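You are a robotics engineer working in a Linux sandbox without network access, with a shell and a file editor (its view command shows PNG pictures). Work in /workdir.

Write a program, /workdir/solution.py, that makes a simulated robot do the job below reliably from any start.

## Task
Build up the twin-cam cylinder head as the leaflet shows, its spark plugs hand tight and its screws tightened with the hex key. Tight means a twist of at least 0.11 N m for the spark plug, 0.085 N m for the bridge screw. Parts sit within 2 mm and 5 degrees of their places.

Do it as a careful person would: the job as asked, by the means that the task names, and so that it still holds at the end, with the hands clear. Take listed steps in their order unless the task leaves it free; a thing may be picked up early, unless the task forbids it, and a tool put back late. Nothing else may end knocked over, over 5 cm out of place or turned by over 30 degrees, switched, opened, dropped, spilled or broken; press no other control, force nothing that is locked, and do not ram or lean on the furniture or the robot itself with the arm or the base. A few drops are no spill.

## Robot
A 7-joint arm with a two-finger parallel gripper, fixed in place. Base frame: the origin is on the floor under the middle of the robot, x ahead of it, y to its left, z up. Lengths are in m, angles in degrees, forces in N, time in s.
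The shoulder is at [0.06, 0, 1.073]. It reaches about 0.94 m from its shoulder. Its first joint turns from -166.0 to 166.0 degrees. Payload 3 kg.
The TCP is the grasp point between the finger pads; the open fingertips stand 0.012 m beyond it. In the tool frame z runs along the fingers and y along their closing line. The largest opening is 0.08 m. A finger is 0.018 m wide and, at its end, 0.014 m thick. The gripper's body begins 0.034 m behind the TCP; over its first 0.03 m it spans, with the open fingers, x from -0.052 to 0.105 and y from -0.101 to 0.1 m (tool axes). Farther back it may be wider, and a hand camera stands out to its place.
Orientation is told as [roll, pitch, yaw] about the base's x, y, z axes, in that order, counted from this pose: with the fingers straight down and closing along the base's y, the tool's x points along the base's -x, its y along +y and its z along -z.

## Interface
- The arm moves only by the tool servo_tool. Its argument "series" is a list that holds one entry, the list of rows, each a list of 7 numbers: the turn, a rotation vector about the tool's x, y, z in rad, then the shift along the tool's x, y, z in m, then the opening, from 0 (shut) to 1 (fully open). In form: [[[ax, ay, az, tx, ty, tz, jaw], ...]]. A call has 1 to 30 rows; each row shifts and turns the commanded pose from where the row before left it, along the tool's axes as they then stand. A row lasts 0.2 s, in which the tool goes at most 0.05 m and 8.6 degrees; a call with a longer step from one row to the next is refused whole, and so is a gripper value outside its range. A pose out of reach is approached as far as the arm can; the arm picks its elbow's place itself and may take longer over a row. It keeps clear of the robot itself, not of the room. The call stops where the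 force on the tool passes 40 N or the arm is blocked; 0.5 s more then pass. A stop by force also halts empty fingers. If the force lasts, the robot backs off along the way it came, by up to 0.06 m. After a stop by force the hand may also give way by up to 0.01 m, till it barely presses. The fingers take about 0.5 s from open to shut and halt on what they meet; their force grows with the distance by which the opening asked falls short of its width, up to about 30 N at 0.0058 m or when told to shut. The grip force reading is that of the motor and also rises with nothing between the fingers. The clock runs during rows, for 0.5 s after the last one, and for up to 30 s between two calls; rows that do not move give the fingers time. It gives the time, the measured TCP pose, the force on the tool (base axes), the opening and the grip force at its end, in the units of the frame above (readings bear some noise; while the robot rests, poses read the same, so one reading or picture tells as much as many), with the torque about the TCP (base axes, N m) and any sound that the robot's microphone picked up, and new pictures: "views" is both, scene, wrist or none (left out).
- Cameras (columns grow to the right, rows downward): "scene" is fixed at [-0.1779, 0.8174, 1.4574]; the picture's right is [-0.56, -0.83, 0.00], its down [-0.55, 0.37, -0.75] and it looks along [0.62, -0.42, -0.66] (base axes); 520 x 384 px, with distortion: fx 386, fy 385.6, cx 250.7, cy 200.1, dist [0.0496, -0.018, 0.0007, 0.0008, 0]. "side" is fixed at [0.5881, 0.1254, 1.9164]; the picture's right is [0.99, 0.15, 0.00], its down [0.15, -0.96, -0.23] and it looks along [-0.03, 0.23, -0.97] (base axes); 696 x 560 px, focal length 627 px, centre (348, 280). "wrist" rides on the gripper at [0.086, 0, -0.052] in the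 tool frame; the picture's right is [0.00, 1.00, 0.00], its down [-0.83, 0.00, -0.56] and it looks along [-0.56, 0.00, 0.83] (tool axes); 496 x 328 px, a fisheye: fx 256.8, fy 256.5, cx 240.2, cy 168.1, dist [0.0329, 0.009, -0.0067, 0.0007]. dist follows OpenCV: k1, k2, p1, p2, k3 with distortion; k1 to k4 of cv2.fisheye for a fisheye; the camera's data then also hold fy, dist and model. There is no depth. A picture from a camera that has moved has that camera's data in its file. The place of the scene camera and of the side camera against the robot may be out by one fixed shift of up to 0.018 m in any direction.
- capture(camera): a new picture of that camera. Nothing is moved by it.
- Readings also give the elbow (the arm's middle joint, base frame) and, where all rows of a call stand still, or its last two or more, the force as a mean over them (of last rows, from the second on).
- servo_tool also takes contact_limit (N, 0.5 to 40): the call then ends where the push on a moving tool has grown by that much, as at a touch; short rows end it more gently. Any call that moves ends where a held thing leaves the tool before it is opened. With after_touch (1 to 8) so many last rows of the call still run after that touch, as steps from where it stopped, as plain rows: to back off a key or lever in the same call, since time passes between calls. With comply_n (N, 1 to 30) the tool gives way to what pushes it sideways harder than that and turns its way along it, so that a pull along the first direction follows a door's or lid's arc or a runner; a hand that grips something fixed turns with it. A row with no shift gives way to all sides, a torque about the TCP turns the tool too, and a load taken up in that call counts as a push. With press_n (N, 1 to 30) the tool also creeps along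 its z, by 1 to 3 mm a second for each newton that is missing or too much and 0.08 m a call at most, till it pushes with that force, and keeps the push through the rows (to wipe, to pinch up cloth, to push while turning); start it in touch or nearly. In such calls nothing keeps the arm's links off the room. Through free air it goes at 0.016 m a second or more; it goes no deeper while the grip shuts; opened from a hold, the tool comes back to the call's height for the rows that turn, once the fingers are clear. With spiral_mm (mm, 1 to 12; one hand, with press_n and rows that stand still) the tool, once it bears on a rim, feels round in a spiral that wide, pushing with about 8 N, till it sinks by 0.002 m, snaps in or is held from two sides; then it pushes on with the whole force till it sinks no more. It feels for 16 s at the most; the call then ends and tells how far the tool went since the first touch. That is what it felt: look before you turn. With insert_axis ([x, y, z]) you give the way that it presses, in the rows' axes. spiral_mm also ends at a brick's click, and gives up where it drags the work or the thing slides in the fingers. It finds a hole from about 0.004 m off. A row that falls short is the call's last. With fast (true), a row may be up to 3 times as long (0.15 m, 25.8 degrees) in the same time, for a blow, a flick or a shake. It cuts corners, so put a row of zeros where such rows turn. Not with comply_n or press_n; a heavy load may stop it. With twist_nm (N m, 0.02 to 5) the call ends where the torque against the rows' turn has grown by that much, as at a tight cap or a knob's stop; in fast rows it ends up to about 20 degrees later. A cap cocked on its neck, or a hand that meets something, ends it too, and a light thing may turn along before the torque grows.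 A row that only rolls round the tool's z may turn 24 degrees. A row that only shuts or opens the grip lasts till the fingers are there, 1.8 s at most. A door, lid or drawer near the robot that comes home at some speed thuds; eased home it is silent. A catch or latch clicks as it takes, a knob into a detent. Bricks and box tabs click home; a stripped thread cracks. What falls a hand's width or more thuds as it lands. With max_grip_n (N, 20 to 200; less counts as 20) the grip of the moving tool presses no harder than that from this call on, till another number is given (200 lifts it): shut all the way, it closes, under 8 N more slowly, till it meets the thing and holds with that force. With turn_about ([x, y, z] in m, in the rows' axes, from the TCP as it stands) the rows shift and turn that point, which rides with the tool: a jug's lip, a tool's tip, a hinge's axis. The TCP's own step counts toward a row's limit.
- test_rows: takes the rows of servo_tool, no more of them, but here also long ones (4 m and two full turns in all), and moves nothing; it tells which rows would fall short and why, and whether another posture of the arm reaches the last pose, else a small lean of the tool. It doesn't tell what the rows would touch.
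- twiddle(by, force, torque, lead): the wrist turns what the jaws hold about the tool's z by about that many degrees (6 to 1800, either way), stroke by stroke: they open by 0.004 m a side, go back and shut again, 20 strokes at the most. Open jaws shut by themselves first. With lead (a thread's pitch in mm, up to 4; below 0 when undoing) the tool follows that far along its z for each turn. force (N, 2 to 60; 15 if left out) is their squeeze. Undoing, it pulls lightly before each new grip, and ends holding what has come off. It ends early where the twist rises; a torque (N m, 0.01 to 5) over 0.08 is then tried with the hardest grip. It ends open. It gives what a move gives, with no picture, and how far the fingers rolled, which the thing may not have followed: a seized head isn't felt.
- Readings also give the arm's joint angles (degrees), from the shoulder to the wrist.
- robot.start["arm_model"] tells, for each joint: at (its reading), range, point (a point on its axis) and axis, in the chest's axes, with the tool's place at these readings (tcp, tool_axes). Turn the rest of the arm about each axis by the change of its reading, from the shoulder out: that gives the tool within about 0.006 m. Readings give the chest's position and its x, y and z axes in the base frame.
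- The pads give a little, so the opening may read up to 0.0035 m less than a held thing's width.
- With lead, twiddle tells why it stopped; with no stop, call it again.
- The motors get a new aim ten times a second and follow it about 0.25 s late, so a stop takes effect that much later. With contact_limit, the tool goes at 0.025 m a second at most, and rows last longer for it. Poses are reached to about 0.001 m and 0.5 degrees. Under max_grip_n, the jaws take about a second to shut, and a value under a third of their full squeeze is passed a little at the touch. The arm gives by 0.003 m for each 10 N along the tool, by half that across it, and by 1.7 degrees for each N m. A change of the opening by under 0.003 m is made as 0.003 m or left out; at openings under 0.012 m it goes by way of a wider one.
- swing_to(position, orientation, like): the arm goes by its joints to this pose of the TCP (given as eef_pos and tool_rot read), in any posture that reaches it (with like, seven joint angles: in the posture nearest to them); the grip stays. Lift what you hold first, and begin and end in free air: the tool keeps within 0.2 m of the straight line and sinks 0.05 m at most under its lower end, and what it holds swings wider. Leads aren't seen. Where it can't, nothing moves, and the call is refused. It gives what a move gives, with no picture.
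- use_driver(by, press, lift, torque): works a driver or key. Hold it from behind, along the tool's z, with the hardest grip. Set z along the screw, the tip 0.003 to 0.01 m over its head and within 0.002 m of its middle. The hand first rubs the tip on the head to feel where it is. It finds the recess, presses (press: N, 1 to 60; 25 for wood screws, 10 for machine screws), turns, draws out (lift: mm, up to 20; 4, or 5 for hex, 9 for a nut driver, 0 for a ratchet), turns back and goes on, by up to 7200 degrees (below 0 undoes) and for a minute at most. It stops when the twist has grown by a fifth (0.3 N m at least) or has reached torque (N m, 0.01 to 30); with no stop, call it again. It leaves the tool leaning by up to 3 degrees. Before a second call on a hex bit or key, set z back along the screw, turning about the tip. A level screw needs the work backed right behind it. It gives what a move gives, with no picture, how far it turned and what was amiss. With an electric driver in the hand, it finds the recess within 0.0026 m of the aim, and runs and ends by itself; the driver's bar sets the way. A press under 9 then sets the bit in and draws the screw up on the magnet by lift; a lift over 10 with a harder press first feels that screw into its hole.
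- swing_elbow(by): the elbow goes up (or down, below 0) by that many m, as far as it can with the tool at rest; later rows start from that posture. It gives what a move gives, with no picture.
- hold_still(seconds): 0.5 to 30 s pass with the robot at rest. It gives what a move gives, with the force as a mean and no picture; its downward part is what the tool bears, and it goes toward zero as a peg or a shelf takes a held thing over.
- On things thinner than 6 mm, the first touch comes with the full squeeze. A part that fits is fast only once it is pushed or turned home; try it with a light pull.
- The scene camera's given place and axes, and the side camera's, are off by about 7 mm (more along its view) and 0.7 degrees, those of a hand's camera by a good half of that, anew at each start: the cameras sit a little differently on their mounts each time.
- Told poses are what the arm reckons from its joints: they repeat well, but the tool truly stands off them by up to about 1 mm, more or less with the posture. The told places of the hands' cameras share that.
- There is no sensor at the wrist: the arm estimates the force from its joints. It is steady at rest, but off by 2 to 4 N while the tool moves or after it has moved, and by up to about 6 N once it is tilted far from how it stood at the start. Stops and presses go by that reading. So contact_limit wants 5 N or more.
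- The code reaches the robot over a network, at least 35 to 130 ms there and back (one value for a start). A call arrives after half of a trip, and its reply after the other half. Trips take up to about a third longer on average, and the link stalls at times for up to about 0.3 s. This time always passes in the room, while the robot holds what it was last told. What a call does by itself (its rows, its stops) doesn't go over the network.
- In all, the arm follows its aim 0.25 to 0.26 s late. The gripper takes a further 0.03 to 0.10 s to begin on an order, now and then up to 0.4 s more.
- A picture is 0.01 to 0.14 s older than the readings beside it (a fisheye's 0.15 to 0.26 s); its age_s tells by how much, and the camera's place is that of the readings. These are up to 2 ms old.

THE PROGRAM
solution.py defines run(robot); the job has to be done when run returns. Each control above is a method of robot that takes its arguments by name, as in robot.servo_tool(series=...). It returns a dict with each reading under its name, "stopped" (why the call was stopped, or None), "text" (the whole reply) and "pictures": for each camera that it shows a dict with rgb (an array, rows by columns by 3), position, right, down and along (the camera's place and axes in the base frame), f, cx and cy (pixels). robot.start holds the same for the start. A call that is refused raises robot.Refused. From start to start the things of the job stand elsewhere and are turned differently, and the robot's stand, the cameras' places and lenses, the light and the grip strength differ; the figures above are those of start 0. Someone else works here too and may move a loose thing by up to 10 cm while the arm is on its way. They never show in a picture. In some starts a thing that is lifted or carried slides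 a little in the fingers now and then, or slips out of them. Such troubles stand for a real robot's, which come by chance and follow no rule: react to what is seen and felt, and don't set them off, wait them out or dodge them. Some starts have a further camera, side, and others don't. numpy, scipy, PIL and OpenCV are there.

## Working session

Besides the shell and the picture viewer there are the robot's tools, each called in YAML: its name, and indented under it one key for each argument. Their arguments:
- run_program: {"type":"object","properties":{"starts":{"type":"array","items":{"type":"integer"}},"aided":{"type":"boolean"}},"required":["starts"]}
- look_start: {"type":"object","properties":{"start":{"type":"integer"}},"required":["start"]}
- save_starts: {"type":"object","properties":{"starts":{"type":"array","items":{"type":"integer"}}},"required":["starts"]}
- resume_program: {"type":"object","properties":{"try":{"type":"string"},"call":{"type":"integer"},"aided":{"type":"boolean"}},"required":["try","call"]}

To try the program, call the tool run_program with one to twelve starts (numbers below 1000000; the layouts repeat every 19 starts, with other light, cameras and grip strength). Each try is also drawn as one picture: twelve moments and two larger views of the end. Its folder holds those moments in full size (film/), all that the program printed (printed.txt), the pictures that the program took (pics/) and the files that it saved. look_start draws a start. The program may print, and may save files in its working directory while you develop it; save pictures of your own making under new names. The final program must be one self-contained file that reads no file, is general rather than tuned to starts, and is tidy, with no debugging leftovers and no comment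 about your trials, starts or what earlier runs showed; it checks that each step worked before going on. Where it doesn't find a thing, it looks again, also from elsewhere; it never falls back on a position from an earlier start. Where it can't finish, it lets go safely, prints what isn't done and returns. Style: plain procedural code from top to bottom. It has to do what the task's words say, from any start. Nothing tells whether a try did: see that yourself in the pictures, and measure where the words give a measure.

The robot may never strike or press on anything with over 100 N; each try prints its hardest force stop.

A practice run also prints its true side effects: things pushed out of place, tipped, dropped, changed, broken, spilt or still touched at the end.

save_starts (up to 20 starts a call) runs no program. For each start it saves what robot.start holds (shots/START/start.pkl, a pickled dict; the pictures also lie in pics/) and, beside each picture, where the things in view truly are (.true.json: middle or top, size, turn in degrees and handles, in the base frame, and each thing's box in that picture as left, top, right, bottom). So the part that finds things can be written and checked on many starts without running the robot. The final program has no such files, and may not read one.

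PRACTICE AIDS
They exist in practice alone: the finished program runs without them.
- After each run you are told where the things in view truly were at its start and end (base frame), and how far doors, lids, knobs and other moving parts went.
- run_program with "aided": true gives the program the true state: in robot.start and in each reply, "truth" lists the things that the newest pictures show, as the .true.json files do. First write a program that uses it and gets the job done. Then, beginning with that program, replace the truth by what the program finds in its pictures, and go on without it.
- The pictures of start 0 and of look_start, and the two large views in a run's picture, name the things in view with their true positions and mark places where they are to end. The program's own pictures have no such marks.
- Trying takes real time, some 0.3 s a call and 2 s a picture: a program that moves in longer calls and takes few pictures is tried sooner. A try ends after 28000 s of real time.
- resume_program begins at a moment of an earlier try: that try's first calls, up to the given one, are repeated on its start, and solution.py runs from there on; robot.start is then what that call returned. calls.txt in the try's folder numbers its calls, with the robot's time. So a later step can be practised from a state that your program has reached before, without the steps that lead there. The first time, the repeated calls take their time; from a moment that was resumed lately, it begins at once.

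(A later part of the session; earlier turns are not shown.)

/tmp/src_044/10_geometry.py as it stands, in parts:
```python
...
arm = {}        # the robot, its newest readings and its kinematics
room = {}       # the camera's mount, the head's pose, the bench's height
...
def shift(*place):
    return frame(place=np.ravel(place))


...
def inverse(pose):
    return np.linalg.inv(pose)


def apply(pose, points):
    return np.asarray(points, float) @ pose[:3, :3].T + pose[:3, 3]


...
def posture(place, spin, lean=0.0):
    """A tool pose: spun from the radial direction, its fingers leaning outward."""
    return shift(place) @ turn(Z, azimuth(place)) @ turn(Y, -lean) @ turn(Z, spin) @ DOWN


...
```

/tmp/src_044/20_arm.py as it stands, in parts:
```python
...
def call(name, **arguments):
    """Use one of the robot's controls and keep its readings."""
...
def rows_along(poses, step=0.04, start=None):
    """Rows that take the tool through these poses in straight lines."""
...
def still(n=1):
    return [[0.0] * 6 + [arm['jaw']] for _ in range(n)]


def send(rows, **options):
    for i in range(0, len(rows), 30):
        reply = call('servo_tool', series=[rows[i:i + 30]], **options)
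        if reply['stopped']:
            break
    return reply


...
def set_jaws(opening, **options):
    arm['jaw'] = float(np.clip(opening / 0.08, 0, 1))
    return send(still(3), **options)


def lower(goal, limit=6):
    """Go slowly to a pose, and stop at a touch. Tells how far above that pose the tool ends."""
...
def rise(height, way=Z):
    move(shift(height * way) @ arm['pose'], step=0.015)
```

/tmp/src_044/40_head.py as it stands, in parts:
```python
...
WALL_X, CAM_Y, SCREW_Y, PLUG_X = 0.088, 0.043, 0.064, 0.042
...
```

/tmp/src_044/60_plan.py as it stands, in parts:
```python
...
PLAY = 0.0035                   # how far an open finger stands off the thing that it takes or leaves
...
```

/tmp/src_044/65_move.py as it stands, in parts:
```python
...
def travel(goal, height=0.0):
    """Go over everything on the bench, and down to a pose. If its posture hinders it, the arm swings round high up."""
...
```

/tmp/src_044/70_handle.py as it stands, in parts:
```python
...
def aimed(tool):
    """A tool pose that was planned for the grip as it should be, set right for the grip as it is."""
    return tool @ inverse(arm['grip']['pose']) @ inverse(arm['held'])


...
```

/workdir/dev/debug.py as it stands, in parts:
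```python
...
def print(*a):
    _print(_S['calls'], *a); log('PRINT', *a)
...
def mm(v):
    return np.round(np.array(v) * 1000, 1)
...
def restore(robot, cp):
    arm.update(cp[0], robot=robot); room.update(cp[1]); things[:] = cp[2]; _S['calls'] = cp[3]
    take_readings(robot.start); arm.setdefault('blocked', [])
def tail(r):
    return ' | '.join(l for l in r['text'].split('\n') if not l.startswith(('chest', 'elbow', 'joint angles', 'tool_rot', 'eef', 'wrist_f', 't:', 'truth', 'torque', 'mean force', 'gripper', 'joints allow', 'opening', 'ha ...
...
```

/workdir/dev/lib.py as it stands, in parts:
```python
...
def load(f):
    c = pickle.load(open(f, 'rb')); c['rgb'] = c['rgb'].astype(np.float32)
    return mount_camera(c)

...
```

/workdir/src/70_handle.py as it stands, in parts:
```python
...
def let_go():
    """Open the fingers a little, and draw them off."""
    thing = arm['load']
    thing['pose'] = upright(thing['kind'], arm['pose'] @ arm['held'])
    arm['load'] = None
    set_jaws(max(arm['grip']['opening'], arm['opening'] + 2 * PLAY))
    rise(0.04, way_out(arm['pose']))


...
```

```bash
cd /workdir; ls runs/044_start225 | grep -v '^c0\|^c1'; sed -n 455,461p runs/044_start225/calls.txt | cut -c1-400; cat dev/debug.py; cat dev/mk.py; grep -h "heard" runs/04[04]_*/all.txt | grep -o "heard.*" | sort | uniq -c | sort -rn | head
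```

```text
all.txt
calls.txt
cp_0.pkl
cp_130.pkl
cp_131.pkl
cp_139.pkl
cp_156.pkl
cp_162.pkl
cp_17.pkl
cp_177.pkl
cp_183.pkl
cp_199.pkl
cp_206.pkl
cp_222.pkl
cp_228.pkl
cp_243.pkl
cp_250.pkl
cp_268.pkl
cp_275.pkl
cp_289.pkl
cp_295.pkl
cp_311.pkl
cp_317.pkl
cp_333.pkl
cp_341.pkl
cp_358.pkl
cp_384.pkl
cp_400.pkl
cp_406.pkl
cp_437.pkl
cp_443.pkl
cp_460.pkl
cp_481.pkl
cp_52.pkl
cp_557.pkl
cp_558.pkl
cp_604.pkl
cp_605.pkl
cp_773.pkl
cp_774.pkl
cp_867.pkl
cp_87.pkl
cp_88.pkl
cp_892.pkl
cp_899.pkl
cp_924.pkl
cp_96.pkl
film
film.png
log.txt
pics
printed.txt
solution.py
455 1270.0 s servo_tool
456 1271.4 s servo_tool
457 1272.6 s servo_tool
458 1275.0 s servo_tool
459 1276.4 s servo_tool
460 1277.6 s servo_tool
461 1279.4 s servo_tool
# ---- dev only
import pickle, base64, zlib, time, traceback
np.set_printoptions(suppress=True, linewidth=200)
_S = dict(calls=0, t=0, depth=0, truth=[], cp=0)
_log = open('log.txt', 'a')
_all = open('all.txt', 'a')
_print = print
def log(*a):
    _print('%4d %5.0f' % (_S['calls'], _S['t']), '  ' * _S['depth'], *a, file=_log, flush=True)
def print(*a):
    _print(_S['calls'], *a); log('PRINT', *a)
def save(name, obj):
    pickle.dump(obj, open(name + '.pkl', 'wb'))
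def mm(v):
    return np.round(np.array(v) * 1000, 1)
def unpack(s):
    return pickle.loads(zlib.decompress(base64.b64decode(s)))
def bare():
    memo = {id(t): {k: v for k, v in t.items() if k != 'mapped'} for t in things}
    a = {k: v for k, v in arm.items() if k != 'robot'}
    if a.get('load'): a['load'] = memo.get(id(a['load']))
    return a, dict(room), list(memo.values())
def checkpoint():
    save('cp_%d' % _S['calls'], bare() + (_S['calls'],)); log('CHECKPOINT')
def restore(robot, cp):
    arm.update(cp[0], robot=robot); room.update(cp[1]); things[:] = cp[2]; _S['calls'] = cp[3]
    take_readings(robot.start); arm.setdefault('blocked', [])
def tail(r):
    return ' | '.join(l for l in r['text'].split('\n') if not l.startswith(('chest', 'elbow', 'joint angles', 'tool_rot', 'eef', 'wrist_f', 't:', 'truth', 'torque', 'mean force', 'gripper', 'joints allow', 'opening', 'hardest press', 'stops so far'))).replace('the force on the tool', 'force')[:200]
_call = call
def call(name, **k):
    _S['calls'] += 1
    try: r = _call(name, **k)
    except Trouble as e:
        log('REFUSED', name, e); raise
    _S['t'] = r.get('t', _S['t'])
    if 'truth' in r and r.get('pictures'): _S['truth'] = r['truth']
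    _print(_S['calls'], name, '%.1f' % _S['t'], show(arm['pose']), 'rot', np.round(r.get('tool_rot', 0), 1), 'F', arm['force'], 'T', r.get('torque'), 'open %.1f' % (arm['opening'] * 1000), 'g', r.get('gripper_force'), 'J', arm['joints'].round().astype(int), {a: b for a, b in k.items() if a != 'series'}, len(k['series'][0]) if 'series' in k else '', tail(r), file=_all, flush=True)
    if r.get('stopped') or name != 'servo_tool' or 'press_n' in k: log('*', name, show(arm['pose']), 'F', arm['force'], tail(r))
    return r
def show(v):
    if isinstance(v, np.ndarray) and v.shape == (4, 4) and 'head' in room:
        h = inverse(room['head']) @ v
        return '<%.1f %.1f %.1f|%.2f %.2f %.2f>' % (*(h[:3, 3] * 1000), *h[:3, 2])
    if isinstance(v, dict) and 'kind' in v: return v['kind'] + show(v['pose'])
    if isinstance(v, dict) and 'use' in v: return 'grip(use %d w %.0f)' % (v['use'], v['width'] * 1000)
    if isinstance(v, dict) and 'rgb' in v: return 'cam%s' % v.get('n')
    if isinstance(v, dict): return '{' + ' '.join('%s=%s' % (k, show(x)) for k, x in v.items()) + '}'
    if isinstance(v, (list, tuple)): return '[' + ' '.join(show(x) for x in v[:4]) + ']'
    if isinstance(v, (float, np.floating)): return '%.4g' % v
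    if isinstance(v, np.ndarray): return str(v.round(3)) if v.size < 4 else '..'
    return str(v)
_look = look
def look(*a):
    cam = _look(*a); cam['n'] = _S['calls']
    save('c%04d' % _S['calls'], (dict(cam, rgb=None, clear=None), bare(), _S['truth']))
    return cam
_NAME = {'plug': 'spark plug', 'inlet cam': 'inlet camshaft', 'exhaust cam': 'exhaust camshaft', 'bridge': 'bearing bridge', 'screw': 'bridge screw'}
def versus(kind, pose):
    c = [t for t in _S['truth'] if t['name'] == _NAME.get(kind, kind) or kind == 'key' == t['name'][-3:]]
    if not c: return ''
    m = middle_of(kind, pose); t = min(c, key=lambda t: np.linalg.norm(m - t['centre']))
    return 'TRUE-me %s tilt %s me %.1f' % (mm(room['head'][:3, :3].T @ (t['centre'] - m)), t.get('tilt'), angle(pose[:3, 2], Z))
def traced(name, after=None):
    f = globals()[name]
    def g(*a, **k):
        if not after: log(name, *map(show, a))
        _S['depth'] += 1
        try: r = f(*a, **k)
        finally: _S['depth'] -= 1
        if after or r is not None: log(name, '->', show(r), after(*a) if after else '')
        return r
    globals()[name] = g
for _n in ('install fetch approach insert set_down stow put_aside find_again look_round take_stock drag rake press_home tighten_plug tighten_screw hold_key return_key recover wind_up').split():
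    traced(_n)
traced('refit', lambda v, t, *a: show(t) + ' ' + show(v) + ' ' + versus(t['kind'], t['pose']))
traced('gauge', lambda c: show(c) + ' ' + versus(arm['load']['kind'], arm['pose'] @ arm['held']) + ' held-nominal ' + str(mm((arm['held'] - inverse(arm['grip']['pose']))[:3, 3])))
traced('lower', lambda g, *a: show(arm['pose']) + ' off ' + str(mm((arm['pose'] - g)[:3, 3])) + ' F ' + str(arm['force']))
traced('grasp', lambda t, n: show(arm['grip']) + ' n%d open %.1f' % (n, arm['opening'] * 1000))
for _n in ('best_pick', 'plan_drag', 'plan_stroke', 'sits', 'second_look', 'find_head', 'measure_head', 'match_deck'): traced(_n, lambda *a: '')
traced('gauge_roll', lambda t, s, c: versus(t['kind'], t['pose']))
traced('roll_back')
traced('search', lambda *a: 'missing ' + str(missing()))
_forget = forget
def forget(t):
    log('forget', show(t)); _forget(t)
_add_thing = add_thing
def add_thing(cams, t):
    log('FOUND', show(t), versus(t['kind'], t['pose'])); _add_thing(cams, t)
_persist = persist
def persist(*a):
    if not arm['load'] or a[0].__name__ == 'g': checkpoint()
    return _persist(*a)
_run = run
CP = None
def run(robot):
    global start_up, prepare
    try:
        if CP:
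            start_up = lambda robot: restore(robot, CP)
            if 'spread' in CP[1]: prepare = lambda: None
        _run(robot)
    except Exception:
        log(traceback.format_exc()); print(traceback.format_exc()[-400:])
    print('end t=%.0f cpu=%.0f' % (_S['t'], time.process_time()))
import sys, glob, pickle, base64, zlib, re
src = ''.join(open(f).read() for f in sorted(glob.glob('/workdir/src/[0-9]*.py')))
if len(sys.argv) > 1:
    src += '\n' + open('/workdir/dev/debug.py').read()
    for f in sys.argv[1:]:
        e = open(f).read()
        e = re.sub(r'LOAD\((.*?)\)', lambda m: 'unpack(%r)' % base64.b64encode(zlib.compress(open(m.group(1).strip('\'"'), 'rb').read())).decode(), e)
        src += '\n' + e
compile(src, 'solution.py', 'exec')
open('/workdir/solution.py', 'w').write(src.rstrip('\n') + '\n')
print(src.count('\n'), 'lines')
      3 heard: thud
      1 heard: thud, thud, thud, thud
      1 heard: thud, thud
      1 heard: thud | stopped in row 9: the held thing left the tool; the commanded pose is now the measured one
      1 heard: thud | stopped in row 8: the held thing left the tool; the commanded pose is now the measured one
      1 heard: thud | stopped in row 12: the held thing left the tool; the commanded pose is now the measured one
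      1 heard: thud | stopped in row 11: the held thing left the tool; the commanded pose is now the measured one
```

```bash
cd /workdir; export OMP_NUM_THREADS=1; python3 - <<'E'
import pickle
_,(a,r,t),_=pickle.load(open('runs/044_start225/c0453.pkl','rb'))
pickle.dump((a,r,t,457),open('/tmp/cp225.pkl','wb'))
E
cat > dev/r.py <<'E'
CP = LOAD('/tmp/cp225.pkl')
def tell(tag):
    r = call('servo_tool', series=[still()], views='both')
    for t in r['truth']:
        if any(w in t['name'] for w in ('bridge', 'camshaft')):
            print(tag, t['name'], mm(apply(inverse(room['head']), np.array(t['centre']))), t.get('tilt'))
def run(robot):
    restore(robot, CP)
    goal = aimed(arm['aim'])
    lower(goal)
    tell('low')
    set_jaws(0.0174)
    tell('open')
E
python3 dev/mk.py dev/r.py
```

```text
2572 lines
```

resume_program:
  try: "044_start225"
  call: 457
  aided: true

```text
start 225: the program ran to its end; ended at 1278 s after 4 calls; force stops 0; side effects: none; picture: runs/045_start225/film.png
truly, at the start (base frame, m): large tappet middle [0.229, 0.493, 0.752], turned -58.0 degrees; large tappet middle [0.148, 0.494, 0.752], turned 127.0 degrees; large tappet middle [0.439, 0.178, 0.752], turned 142.0 degrees; large tappet middle [0.305, 0.513, 0.752], turned 67.0 degrees; small tappet middle [0.466, 0.259, 0.752], turned -177.0 degrees; small tappet middle [0.409, 0.412, 0.752], turned 77.0 degrees; small tappet middle [0.342, 0.312, 0.752], turned -109.0 degrees; small tappet middle [0.234, 0.608, 0.752], turned 56.0 degrees; inlet camshaft middle [0.404, 0.55, 0.776], turned -28.0 degrees; exhaust camshaft middle [0.447, 0.618, 0.776], turned -28.0 degrees; bearing bridge middle [0.811, 0.313, 0.749], turned 46.0 degrees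; bearing bridge middle [0.766, 0.136, 0.749], turned 27.0 degrees; spark plug middle [0.884, 0.177, 0.75], turned -122.0 degrees; spark plug middle [0.743, 0.269, 0.75], turned 125.0 degrees; bridge screw middle [0.491, 0.195, 0.744], turned -94.0 degrees; bridge screw middle [0.47, 0.315, 0.748], turned -10.0 degrees
truly, at the end (base frame, m): large tappet middle [0.656, 0.338, 0.819], turned 108.0 degrees; large tappet middle [0.681, 0.314, 0.819], turned 52.0 degrees; large tappet middle [0.621, 0.373, 0.819], turned 77.0 degrees; large tappet middle [0.596, 0.398, 0.819], turned -48.0 degrees; small tappet middle [0.62, 0.253, 0.819], turned -121.0 degrees; small tappet middle [0.595, 0.278, 0.819], turned 53.0 degrees; small tappet middle [0.535, 0.337, 0.819], turned 87.0 degrees; small tappet middle [0.56, 0.312, 0.819], turned 129.0 degrees; inlet camshaft middle [0.629, 0.365, 0.844], turned -45.0 degrees; exhaust camshaft middle [0.572, 0.3, 0.844], turned -45.0 degrees; bearing bridge middle [0.671, 0.263, 0.854], turned 135.0 degrees; bearing bridge middle [0.546, 0.387, 0.854], turned -45.0 degrees; spark plug middle [0.578, 0.355, 0.848], turned 165.0 degrees; spark plug middle [0.638, 0.296, 0.848], turned -91.0 degrees; bridge screw middle [0.501, 0.342, 0.859], turned -82.0 degrees; bridge screw middle [0.47, 0.315, 0.748], turned -10.0 degrees
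459 low inlet camshaft [-12.9  43.2  22.4] 0
459 low exhaust camshaft [ -7.4 -43.1  22.4] 0
459 low bearing bridge [88.8  0.6 32.4] 0
459 low bearing bridge [-87.2   0.2  32.4] 0
459 low bridge screw [-88.8 -64.8  44.4] 1
459 low bridge screw [ -90.3 -104.4  -73.6] 101
461 open inlet camshaft [-12.9  43.2  22.4] 0
461 open exhaust camshaft [ -7.4 -43.1  22.4] 0
461 open bearing bridge [88.8  0.6 32.4] 0
461 open bearing bridge [-87.2   0.2  32.4] 0
461 open bridge screw [-87.4 -63.4  37.4] 0
461 open bridge screw [ -90.3 -104.4  -73.6] 101
```

```bash
cd /workdir; cat runs/045_start225/all.txt | cut -c1-220; sed -i "s/    tell('low')\n//" dev/r.py; python3 - <<'E'
s=open('/workdir/dev/r.py').read().replace("    tell('low')\n","").replace("set_jaws(0.0174)","set_jaws(max(arm['grip']['opening'], arm['opening'] + 2 * PLAY))")
open('/workdir/dev/r.py','w').write(s)
E
python3 dev/mk.py dev/r.py
```

```text
458 servo_tool 1275.0 <-83.2 -74.3 59.1|-0.35 0.62 -0.70> rot [ -0.3 -45.4  75.4] F [-0.2  0.3 -0.1] T [-0.13, 0.07, 0.18] open 8.4 g 42.0 J [ -37   49   76  140   54  -13 -112] {'contact_limit': 6} 9 
459 servo_tool 1275.8 <-83.2 -74.3 59.1|-0.35 0.62 -0.70> rot [ -0.4 -45.4  75.4] F [-0.2  0.5 -0.2] T [-0.14, 0.06, 0.17] open 8.4 g 41.9 J [ -37   48   76  140   54  -13 -112] {'views': 'both'} 1 
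460 servo_tool 1277.2 <-83.2 -74.3 59.1|-0.35 0.62 -0.70> rot [ -0.4 -45.4  75.4] F [-0.5  0.5  0.1] T [-0.14, 0.07, 0.18] open 17.4 g 0.1 J [ -37   48   76  140   54  -13 -112] {} 3 
461 servo_tool 1278.0 <-83.2 -74.3 59.1|-0.35 0.62 -0.70> rot [ -0.4 -45.4  75.4] F [-0.6  0.5  0. ] T [-0.13, 0.07, 0.17] open 17.4 g 0.1 J [ -37   48   76  140   54  -13 -112] {'views': 'both'} 1 
2571 lines
```

resume_program:
  try: "044_start225"
  call: 457
  aided: true

```text
start 225: the program ran to its end; ended at 1277 s after 3 calls; force stops 0; side effects: ch screw1 on the floor; picture: runs/046_start225/film.png
truly, at the start (base frame, m): large tappet middle [0.229, 0.493, 0.752], turned -58.0 degrees; large tappet middle [0.148, 0.494, 0.752], turned 127.0 degrees; large tappet middle [0.439, 0.178, 0.752], turned 142.0 degrees; large tappet middle [0.305, 0.513, 0.752], turned 67.0 degrees; small tappet middle [0.466, 0.259, 0.752], turned -177.0 degrees; small tappet middle [0.409, 0.412, 0.752], turned 77.0 degrees; small tappet middle [0.342, 0.312, 0.752], turned -109.0 degrees; small tappet middle [0.234, 0.608, 0.752], turned 56.0 degrees; inlet camshaft middle [0.404, 0.55, 0.776], turned -28.0 degrees; exhaust camshaft middle [0.447, 0.618, 0.776], turned -28.0 degrees; bearing bridge middle [0.811, 0.313, 0.749], turned 46.0 degrees; bearing bridge middle [0.766, 0.136, 0.749], turned 27.0 degrees; spark plug middle [0.884, 0.177, 0.75], turned -122.0 degrees; spark plug middle [0.743, 0.269, 0.75], turned 125.0 degrees; bridge screw middle [0.491, 0.195, 0.744], turned -94.0 degrees; bridge screw middle [0.47, 0.315, 0.748], turned -10.0 degrees
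truly, at the end (base frame, m): large tappet middle [0.656, 0.338, 0.819], turned 108.0 degrees; large tappet middle [0.681, 0.314, 0.819], turned 52.0 degrees; large tappet middle [0.621, 0.373, 0.819], turned 77.0 degrees; large tappet middle [0.596, 0.398, 0.819], turned -48.0 degrees; small tappet middle [0.62, 0.253, 0.819], turned -121.0 degrees; small tappet middle [0.595, 0.278, 0.819], turned 53.0 degrees; small tappet middle [0.535, 0.337, 0.819], turned 87.0 degrees; small tappet middle [0.56, 0.312, 0.819], turned 129.0 degrees; inlet camshaft middle [0.631, 0.363, 0.849], turned -45.0 degrees; exhaust camshaft middle [0.572, 0.301, 0.844], turned -45.0 degrees; bearing bridge middle [0.67, 0.263, 0.854], turned 135.0 degrees; bearing bridge middle [0.526, 0.369, 0.867], turned 45.0 degrees; spark plug middle [0.578, 0.355, 0.848], turned 165.0 degrees; spark plug middle [0.638, 0.296, 0.848], turned -91.0 degrees; bridge screw middle [0.47, 0.315, 0.748], turned -10.0 degrees; bridge screw middle [0.537, 0.091, 0.744], turned -60.0 degrees
460 open inlet camshaft [-10.1  43.2  27.4] 88
460 open exhaust camshaft [ -8.1 -42.4  22.4] 19
460 open bearing bridge [88.1 -0.1 32.4] 1
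460 open bearing bridge [-88.7 -26.7  45.4] 90
460 open bridge screw [ -90.3 -104.4  -73.6] 101
460 open bridge screw [ 115.3 -215.8  -77.6] 84
```

```bash
cd /workdir; cat runs/046_start225/all.txt | cut -c1-220; ls runs/046_start225/film runs/046_start225/pics
```

```text
458 servo_tool 1275.0 <-82.6 -74.1 59.3|-0.35 0.62 -0.70> rot [ -0.3 -45.4  75.4] F [-0.2  1.4  0.3] T [-0.25, 0.12, 0.19] open 8.4 g 42.0 J [ -37   48   76  140   54  -12 -112] {'contact_limit': 6} 9 
459 servo_tool 1276.4 <-82.6 -74.1 59.3|-0.35 0.62 -0.70> rot [ -0.3 -45.4  75.4] F [-0.4  1.7 -0.1] T [-0.3, 0.05, 0.21] open 17.4 g 0.0 J [ -37   48   76  140   54  -12 -112] {} 3 heard: thud
460 servo_tool 1277.2 <-82.6 -74.1 59.3|-0.35 0.62 -0.70> rot [ -0.3 -45.4  75.4] F [-0.4  1.6  0. ] T [-0.3, 0.05, 0.21] open 17.4 g 0.0 J [ -37   48   76  140   54  -12 -112] {'views': 'both'} 1 heard: thud
runs/046_start225/film:
00_1271s.png
01_1271s.png
02_1271s.png
03_1277s.png
04_1277s.png
05_1277s.png
06_1277s.png
07_1277s.png
08_1277s.png
09_1277s.png
10_1277s.png
11_1277s.png

runs/046_start225/pics:
509_scene.json
509_scene.png
509_wrist.json
509_wrist.png
```

```bash
cd /workdir; cat > dev/r.py <<'E'
CP = LOAD('/tmp/cp225.pkl')
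def tell(tag):
    r = call('servo_tool', series=[still()], views='both')
    for t in r['truth']:
        p = apply(inverse(room['head']), np.array(t['centre']))
        if 'bridge' in t['name'] and p[0] < 0 and p[2] > 0:
            print(tag, t['name'], mm(p), {k: v for k, v in t.items() if k not in ('name', 'box', 'boxes')} if 'screw' in t['name'] else t.get('tilt'))
def run(robot):
    restore(robot, CP)
    goal = aimed(arm['aim'])
    lower(goal)
    tell('low')
    set_jaws(max(arm['grip']['opening'], arm['opening'] + 2 * PLAY))
    tell('open')
E
python3 dev/mk.py dev/r.py; grep -n "screw" src/35_shapes.py src/40_head.py src/60_plan.py | cut -c1-200
```

```text
2573 lines
src/35_shapes.py:93:    'screw': [post(0, 24.8, 2.75, BLACK), post(24.8, 30.6, 4.8, BLACK)],
src/60_plan.py:150:    """Grips across a plug or a screw; the pads reach past its axis by one of the depths."""
src/60_plan.py:158:    """Grips at an angle to a lying plug or screw, which turns between the pads.
src/60_plan.py:245:    'screw': stem_grips(27.7, 10, (3.9, 2.5), True) + stem_grips(12, 6, (2.7,), False)
src/60_plan.py:246:             + skew_grips('screw', 0, range(-75, 91, 15), (0.8, 2.5))
src/60_plan.py:247:             + skew_grips('screw', 12, (*range(-50, 51, 10), -80, 80, 90), (0.8,), (0, -4, 4, -7, 7),
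src/60_plan.py:281:    """A screw whose head lies on the bench is taken as if it lay flat, even where its tip rests on something."""
src/60_plan.py:283:    if kind != 'screw' or abs(pose[2, 2]) > 0.5 or head[2] > room['bench'] + 0.008:
```

resume_program:
  try: "044_start225"
  call: 457
  aided: true

```text
start 225: the program ran to its end; ended at 1278 s after 4 calls; force stops 0; side effects: none; picture: runs/047_start225/film.png
truly, at the start (base frame, m): large tappet middle [0.229, 0.493, 0.752], turned -58.0 degrees; large tappet middle [0.148, 0.494, 0.752], turned 127.0 degrees; large tappet middle [0.439, 0.178, 0.752], turned 142.0 degrees; large tappet middle [0.305, 0.513, 0.752], turned 67.0 degrees; small tappet middle [0.466, 0.259, 0.752], turned -177.0 degrees; small tappet middle [0.409, 0.412, 0.752], turned 77.0 degrees; small tappet middle [0.342, 0.312, 0.752], turned -109.0 degrees; small tappet middle [0.234, 0.608, 0.752], turned 56.0 degrees; inlet camshaft middle [0.404, 0.55, 0.776], turned -28.0 degrees; exhaust camshaft middle [0.447, 0.618, 0.776], turned -28.0 degrees; bearing bridge middle [0.811, 0.313, 0.749], turned 46.0 degrees; bearing bridge middle [0.766, 0.136, 0.749], turned 27.0 degrees; spark plug middle [0.884, 0.177, 0.75], turned -122.0 degrees; spark plug middle [0.743, 0.269, 0.75], turned 125.0 degrees; bridge screw middle [0.491, 0.195, 0.744], turned -94.0 degrees; bridge screw middle [0.47, 0.315, 0.748], turned -10.0 degrees
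truly, at the end (base frame, m): large tappet middle [0.656, 0.338, 0.819], turned 108.0 degrees; large tappet middle [0.681, 0.314, 0.819], turned 52.0 degrees; large tappet middle [0.621, 0.373, 0.819], turned 77.0 degrees; large tappet middle [0.596, 0.398, 0.819], turned -48.0 degrees; small tappet middle [0.62, 0.253, 0.819], turned -121.0 degrees; small tappet middle [0.595, 0.278, 0.819], turned 53.0 degrees; small tappet middle [0.535, 0.337, 0.819], turned 87.0 degrees; small tappet middle [0.56, 0.312, 0.819], turned 129.0 degrees; inlet camshaft middle [0.629, 0.365, 0.844], turned -45.0 degrees; exhaust camshaft middle [0.572, 0.3, 0.844], turned -45.0 degrees; bearing bridge middle [0.671, 0.263, 0.854], turned 135.0 degrees; bearing bridge middle [0.546, 0.387, 0.854], turned -45.0 degrees; spark plug middle [0.578, 0.355, 0.848], turned 165.0 degrees; spark plug middle [0.638, 0.296, 0.848], turned -91.0 degrees; bridge screw middle [0.501, 0.342, 0.859], turned -121.0 degrees; bridge screw middle [0.47, 0.315, 0.748], turned -10.0 degrees
459 low bearing bridge [-87.2   0.2  32.4] 0
459 low bridge screw [-88.1 -64.1  44.4] {'centre': [0.5, 0.342, 0.866], 'size': [0.01, 0.01, 0.031], 'yaw': -121.0, 'tilt': 1, 'foot_top_z': [0.85, 0.881]}
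461 open bearing bridge [-87.2   0.2  32.4] 0
461 open bridge screw [-87.4 -63.4  37.4] {'centre': [0.501, 0.342, 0.859], 'size': [0.01, 0.01, 0.031], 'yaw': -121.0, 'tilt': 0, 'foot_top_z': [0.843, 0.874]}
```

```bash
cd /workdir; cat > dev/r.py <<'E'
CP = LOAD('/tmp/cp225.pkl')
def heard(r):
    return 'thud' in r['text']
def run(robot):
    restore(robot, CP)
    goal = aimed(arm['aim'])
    lower(goal)
    time.sleep(0.033)
    if heard(set_jaws(max(arm['grip']['opening'], arm['opening'] + 2 * PLAY))):
        print('thud at first release'); return
    arm['load'] = None
    rise(0.04)
    top = apply(room['head'], (-WALL_X, -SCREW_Y, 0.0513))
    tool = posture(top + 0.0095 * Z, 45)
    travel(shift(0, 0, 0.04) @ tool)
    set_jaws(0.0174)
    rng = np.random.default_rng(1)
    for n in range(150):
        send(rows_along([tool], 0.01))
        set_jaws(0)
        w = arm['opening']
        step = (*rng.uniform(-0.0009, 0.0009, 2), rng.uniform(0.005, 0.009))
        send(rows_along([shift(step) @ tool], 0.01))
        r = set_jaws(0.0174)
        if heard(r) or w < 0.005:
            print('cycle', n, mm(step), 'width', w, tail(r)); break
    else:
        print('no thud')
E
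python3 dev/mk.py dev/r.py
```

```text
2587 lines
```

resume_program:
  try: "044_start225"
  call: 457
  aided: false

```text
start 225: the program ran to its end; ended at 1276 s after 2 calls; force stops 0; side effects: ch screw1 on the floor; picture: runs/048_start225/film.png
truly, at the start (base frame, m): large tappet middle [0.229, 0.493, 0.752], turned -58.0 degrees; large tappet middle [0.148, 0.494, 0.752], turned 127.0 degrees; large tappet middle [0.439, 0.178, 0.752], turned 142.0 degrees; large tappet middle [0.305, 0.513, 0.752], turned 67.0 degrees; small tappet middle [0.466, 0.259, 0.752], turned -177.0 degrees; small tappet middle [0.409, 0.412, 0.752], turned 77.0 degrees; small tappet middle [0.342, 0.312, 0.752], turned -109.0 degrees; small tappet middle [0.234, 0.608, 0.752], turned 56.0 degrees; inlet camshaft middle [0.404, 0.55, 0.776], turned -28.0 degrees; exhaust camshaft middle [0.447, 0.618, 0.776], turned -28.0 degrees; bearing bridge middle [0.811, 0.313, 0.749], turned 46.0 degrees; bearing bridge middle [0.766, 0.136, 0.749], turned 27.0 degrees; spark plug middle [0.884, 0.177, 0.75], turned -122.0 degrees; spark plug middle [0.743, 0.269, 0.75], turned 125.0 degrees; bridge screw middle [0.491, 0.195, 0.744], turned -94.0 degrees; bridge screw middle [0.47, 0.315, 0.748], turned -10.0 degrees
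truly, at the end (base frame, m): large tappet middle [0.656, 0.338, 0.819], turned 108.0 degrees; large tappet middle [0.681, 0.314, 0.819], turned 52.0 degrees; large tappet middle [0.621, 0.373, 0.819], turned 77.0 degrees; large tappet middle [0.596, 0.398, 0.819], turned -48.0 degrees; small tappet middle [0.62, 0.253, 0.819], turned -121.0 degrees; small tappet middle [0.595, 0.278, 0.819], turned 53.0 degrees; small tappet middle [0.535, 0.337, 0.819], turned 87.0 degrees; small tappet middle [0.56, 0.312, 0.819], turned 129.0 degrees; inlet camshaft middle [0.631, 0.363, 0.849], turned -45.0 degrees; exhaust camshaft middle [0.572, 0.301, 0.844], turned -45.0 degrees; bearing bridge middle [0.67, 0.263, 0.854], turned 135.0 degrees; bearing bridge middle [0.526, 0.369, 0.867], turned 45.0 degrees; spark plug middle [0.578, 0.355, 0.848], turned 165.0 degrees; spark plug middle [0.638, 0.296, 0.848], turned -91.0 degrees; bridge screw middle [0.329, 0.253, 0.746], turned -159.0 degrees; bridge screw middle [0.47, 0.315, 0.748], turned -10.0 degrees
459 thud at first release
```

```bash
cd /workdir; cat runs/048_start225/all.txt | cut -c1-200; sed -i 's/time.sleep(0.033)/time.sleep(0.3)/' dev/r.py; python3 dev/mk.py dev/r.py
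```

```text
458 servo_tool 1275.0 <-82.6 -74.1 59.3|-0.35 0.62 -0.70> rot [ -0.3 -45.4  75.4] F [-0.2  1.4  0.3] T [-0.25, 0.12, 0.19] open 8.4 g 42.0 J [ -37   48   76  140   54  -12 -112] {'contact_limit': 6} 9
459 servo_tool 1276.4 <-82.6 -74.1 59.2|-0.35 0.62 -0.70> rot [ -0.3 -45.4  75.4] F [-0.4  1.6 -0.1] T [-0.3, 0.05, 0.21] open 17.4 g 0.0 J [ -37   48   76  140   54  -12 -112] {} 3 heard: thud
2587 lines
```

resume_program:
  try: "044_start225"
  call: 457
  aided: false

```text
start 225: the program ran to its end; ended at 1292 s after 13 calls; force stops 0; side effects: none; picture: runs/049_start225/film.png
truly, at the start (base frame, m): large tappet middle [0.229, 0.493, 0.752], turned -58.0 degrees; large tappet middle [0.148, 0.494, 0.752], turned 127.0 degrees; large tappet middle [0.439, 0.178, 0.752], turned 142.0 degrees; large tappet middle [0.305, 0.513, 0.752], turned 67.0 degrees; small tappet middle [0.466, 0.259, 0.752], turned -177.0 degrees; small tappet middle [0.409, 0.412, 0.752], turned 77.0 degrees; small tappet middle [0.342, 0.312, 0.752], turned -109.0 degrees; small tappet middle [0.234, 0.608, 0.752], turned 56.0 degrees; inlet camshaft middle [0.404, 0.55, 0.776], turned -28.0 degrees; exhaust camshaft middle [0.447, 0.618, 0.776], turned -28.0 degrees; bearing bridge middle [0.811, 0.313, 0.749], turned 46.0 degrees; bearing bridge middle [0.766, 0.136, 0.749], turned 27.0 degrees; spark plug middle [0.884, 0.177, 0.75], turned -122.0 degrees; spark plug middle [0.743, 0.269, 0.75], turned 125.0 degrees; bridge screw middle [0.491, 0.195, 0.744], turned -94.0 degrees; bridge screw middle [0.47, 0.315, 0.748], turned -10.0 degrees
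truly, at the end (base frame, m): large tappet middle [0.656, 0.338, 0.819], turned 108.0 degrees; large tappet middle [0.681, 0.314, 0.819], turned 52.0 degrees; large tappet middle [0.621, 0.373, 0.819], turned 77.0 degrees; large tappet middle [0.596, 0.398, 0.819], turned -48.0 degrees; small tappet middle [0.62, 0.253, 0.819], turned -121.0 degrees; small tappet middle [0.595, 0.278, 0.819], turned 53.0 degrees; small tappet middle [0.535, 0.337, 0.819], turned 87.0 degrees; small tappet middle [0.56, 0.312, 0.819], turned 129.0 degrees; inlet camshaft middle [0.629, 0.365, 0.844], turned -45.0 degrees; exhaust camshaft middle [0.572, 0.3, 0.844], turned -45.0 degrees; bearing bridge middle [0.671, 0.263, 0.854], turned 135.0 degrees; bearing bridge middle [0.546, 0.387, 0.854], turned -45.0 degrees; spark plug middle [0.578, 0.355, 0.848], turned 165.0 degrees; spark plug middle [0.638, 0.296, 0.848], turned -91.0 degrees; bridge screw middle [0.501, 0.342, 0.859], turned -125.0 degrees; bridge screw middle [0.47, 0.315, 0.748], turned -10.0 degrees
470 cycle 1 [ 0.8 -0.3  6.7] width 0.0
```

```bash
cd /workdir; tail -8 runs/049_start225/all.txt | cut -c1-200; sed -i 's/top + 0.0095 \* Z/top + 0.006 * Z/' dev/r.py; python3 dev/mk.py dev/r.py
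```

```text
463 servo_tool 1283.9 <-88.5 -64.3 61.2|-0.00 0.00 -1.00> rot [ 0.  -0.1 82.8] F [ 0.6  0.9 -0.2] T [-0.13, 0.08, 0.16] open 17.4 g 0.0 J [  9  20  28 126 -15  38 -34] {} 4 
464 servo_tool 1285.3 <-87.6 -64.0 61.3|-0.00 0.00 -1.00> rot [ 0.  -0.1 82.8] F [ 2.8 -0.9 -2.2] T [0.05, -0.01, 0.18] open 7.5 g 41.9 J [  9  20  28 126 -15  38 -34] {} 3 
465 servo_tool 1286.1 <-87.6 -64.0 61.3|-0.00 -0.00 -1.00> rot [ 0.1  0.  82.7] F [  5.5  -0.5 -13.4] T [0.05, -0.08, 0.18] open 7.5 g 42.2 J [  9  20  28 125 -15  38 -34] {} 1 
466 servo_tool 1287.9 <-87.6 -63.9 61.3|-0.00 0.00 -1.00> rot [ 0.  -0.1 82.8] F [-0.1 -0.3 -1.9] T [0.0, -0.01, 0.18] open 17.7 g 0.0 J [  9  20  28 125 -15  38 -34] {} 3 
467 servo_tool 1288.7 <-89.2 -63.6 65.8|-0.00 0.00 -1.00> rot [ 0.   0.  82.8] F [ 1.3 -0.3 -2.3] T [0.02, 0.09, 0.05] open 17.7 g 0.0 J [  9  20  29 125 -15  38 -34] {} 1 
468 servo_tool 1290.1 <-89.3 -63.5 65.8|-0.00 0.00 -1.00> rot [ 0.   0.  82.8] F [ 1.4 -0.3 -2.4] T [0.03, 0.11, 0.05] open 0.0 g 32.6 J [  9  20  29 125 -15  38 -34] {} 3 
469 servo_tool 1290.9 <-87.1 -63.4 67.7|-0.00 0.00 -1.00> rot [ 0.  -0.1 82.8] F [-0.9  2.3  0.5] T [-0.23, -0.12, 0.02] open 0.0 g 32.0 J [  9  19  29 125 -15  38 -35] {} 1 
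470 servo_tool 1292.3 <-87.1 -63.4 67.5|-0.00 0.00 -1.00> rot [ 0.   0.  82.8] F [-0.9  2.3  0.4] T [-0.24, -0.12, 0.03] open 17.1 g 0.1 J [  9  19  29 125 -15  38 -35] {} 3 
2587 lines
```

resume_program:
  try: "044_start225"
  call: 457
  aided: false

```text
start 225: the program ran to its end; ended at 1307 s after 25 calls; force stops 0; side effects: none; picture: runs/050_start225/film.png
truly, at the start (base frame, m): large tappet middle [0.229, 0.493, 0.752], turned -58.0 degrees; large tappet middle [0.148, 0.494, 0.752], turned 127.0 degrees; large tappet middle [0.439, 0.178, 0.752], turned 142.0 degrees; large tappet middle [0.305, 0.513, 0.752], turned 67.0 degrees; small tappet middle [0.466, 0.259, 0.752], turned -177.0 degrees; small tappet middle [0.409, 0.412, 0.752], turned 77.0 degrees; small tappet middle [0.342, 0.312, 0.752], turned -109.0 degrees; small tappet middle [0.234, 0.608, 0.752], turned 56.0 degrees; inlet camshaft middle [0.404, 0.55, 0.776], turned -28.0 degrees; exhaust camshaft middle [0.447, 0.618, 0.776], turned -28.0 degrees; bearing bridge middle [0.811, 0.313, 0.749], turned 46.0 degrees; bearing bridge middle [0.766, 0.136, 0.749], turned 27.0 degrees; spark plug middle [0.884, 0.177, 0.75], turned -122.0 degrees; spark plug middle [0.743, 0.269, 0.75], turned 125.0 degrees; bridge screw middle [0.491, 0.195, 0.744], turned -94.0 degrees; bridge screw middle [0.47, 0.315, 0.748], turned -10.0 degrees
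truly, at the end (base frame, m): large tappet middle [0.656, 0.338, 0.819], turned 108.0 degrees; large tappet middle [0.681, 0.314, 0.819], turned 52.0 degrees; large tappet middle [0.621, 0.373, 0.819], turned 77.0 degrees; large tappet middle [0.596, 0.398, 0.819], turned -48.0 degrees; small tappet middle [0.62, 0.253, 0.819], turned -121.0 degrees; small tappet middle [0.595, 0.278, 0.819], turned 53.0 degrees; small tappet middle [0.535, 0.337, 0.819], turned 87.0 degrees; small tappet middle [0.56, 0.312, 0.819], turned 129.0 degrees; inlet camshaft middle [0.629, 0.365, 0.844], turned -45.0 degrees; exhaust camshaft middle [0.572, 0.3, 0.844], turned -45.0 degrees; bearing bridge middle [0.67, 0.263, 0.854], turned 135.0 degrees; bearing bridge middle [0.546, 0.387, 0.854], turned -45.0 degrees; spark plug middle [0.578, 0.355, 0.848], turned 165.0 degrees; spark plug middle [0.638, 0.296, 0.848], turned -91.0 degrees; bridge screw middle [0.501, 0.342, 0.859], turned -130.0 degrees; bridge screw middle [0.47, 0.315, 0.748], turned -10.0 degrees
482 cycle 4 [-0.3  0.5  6.2] width 0.0
```

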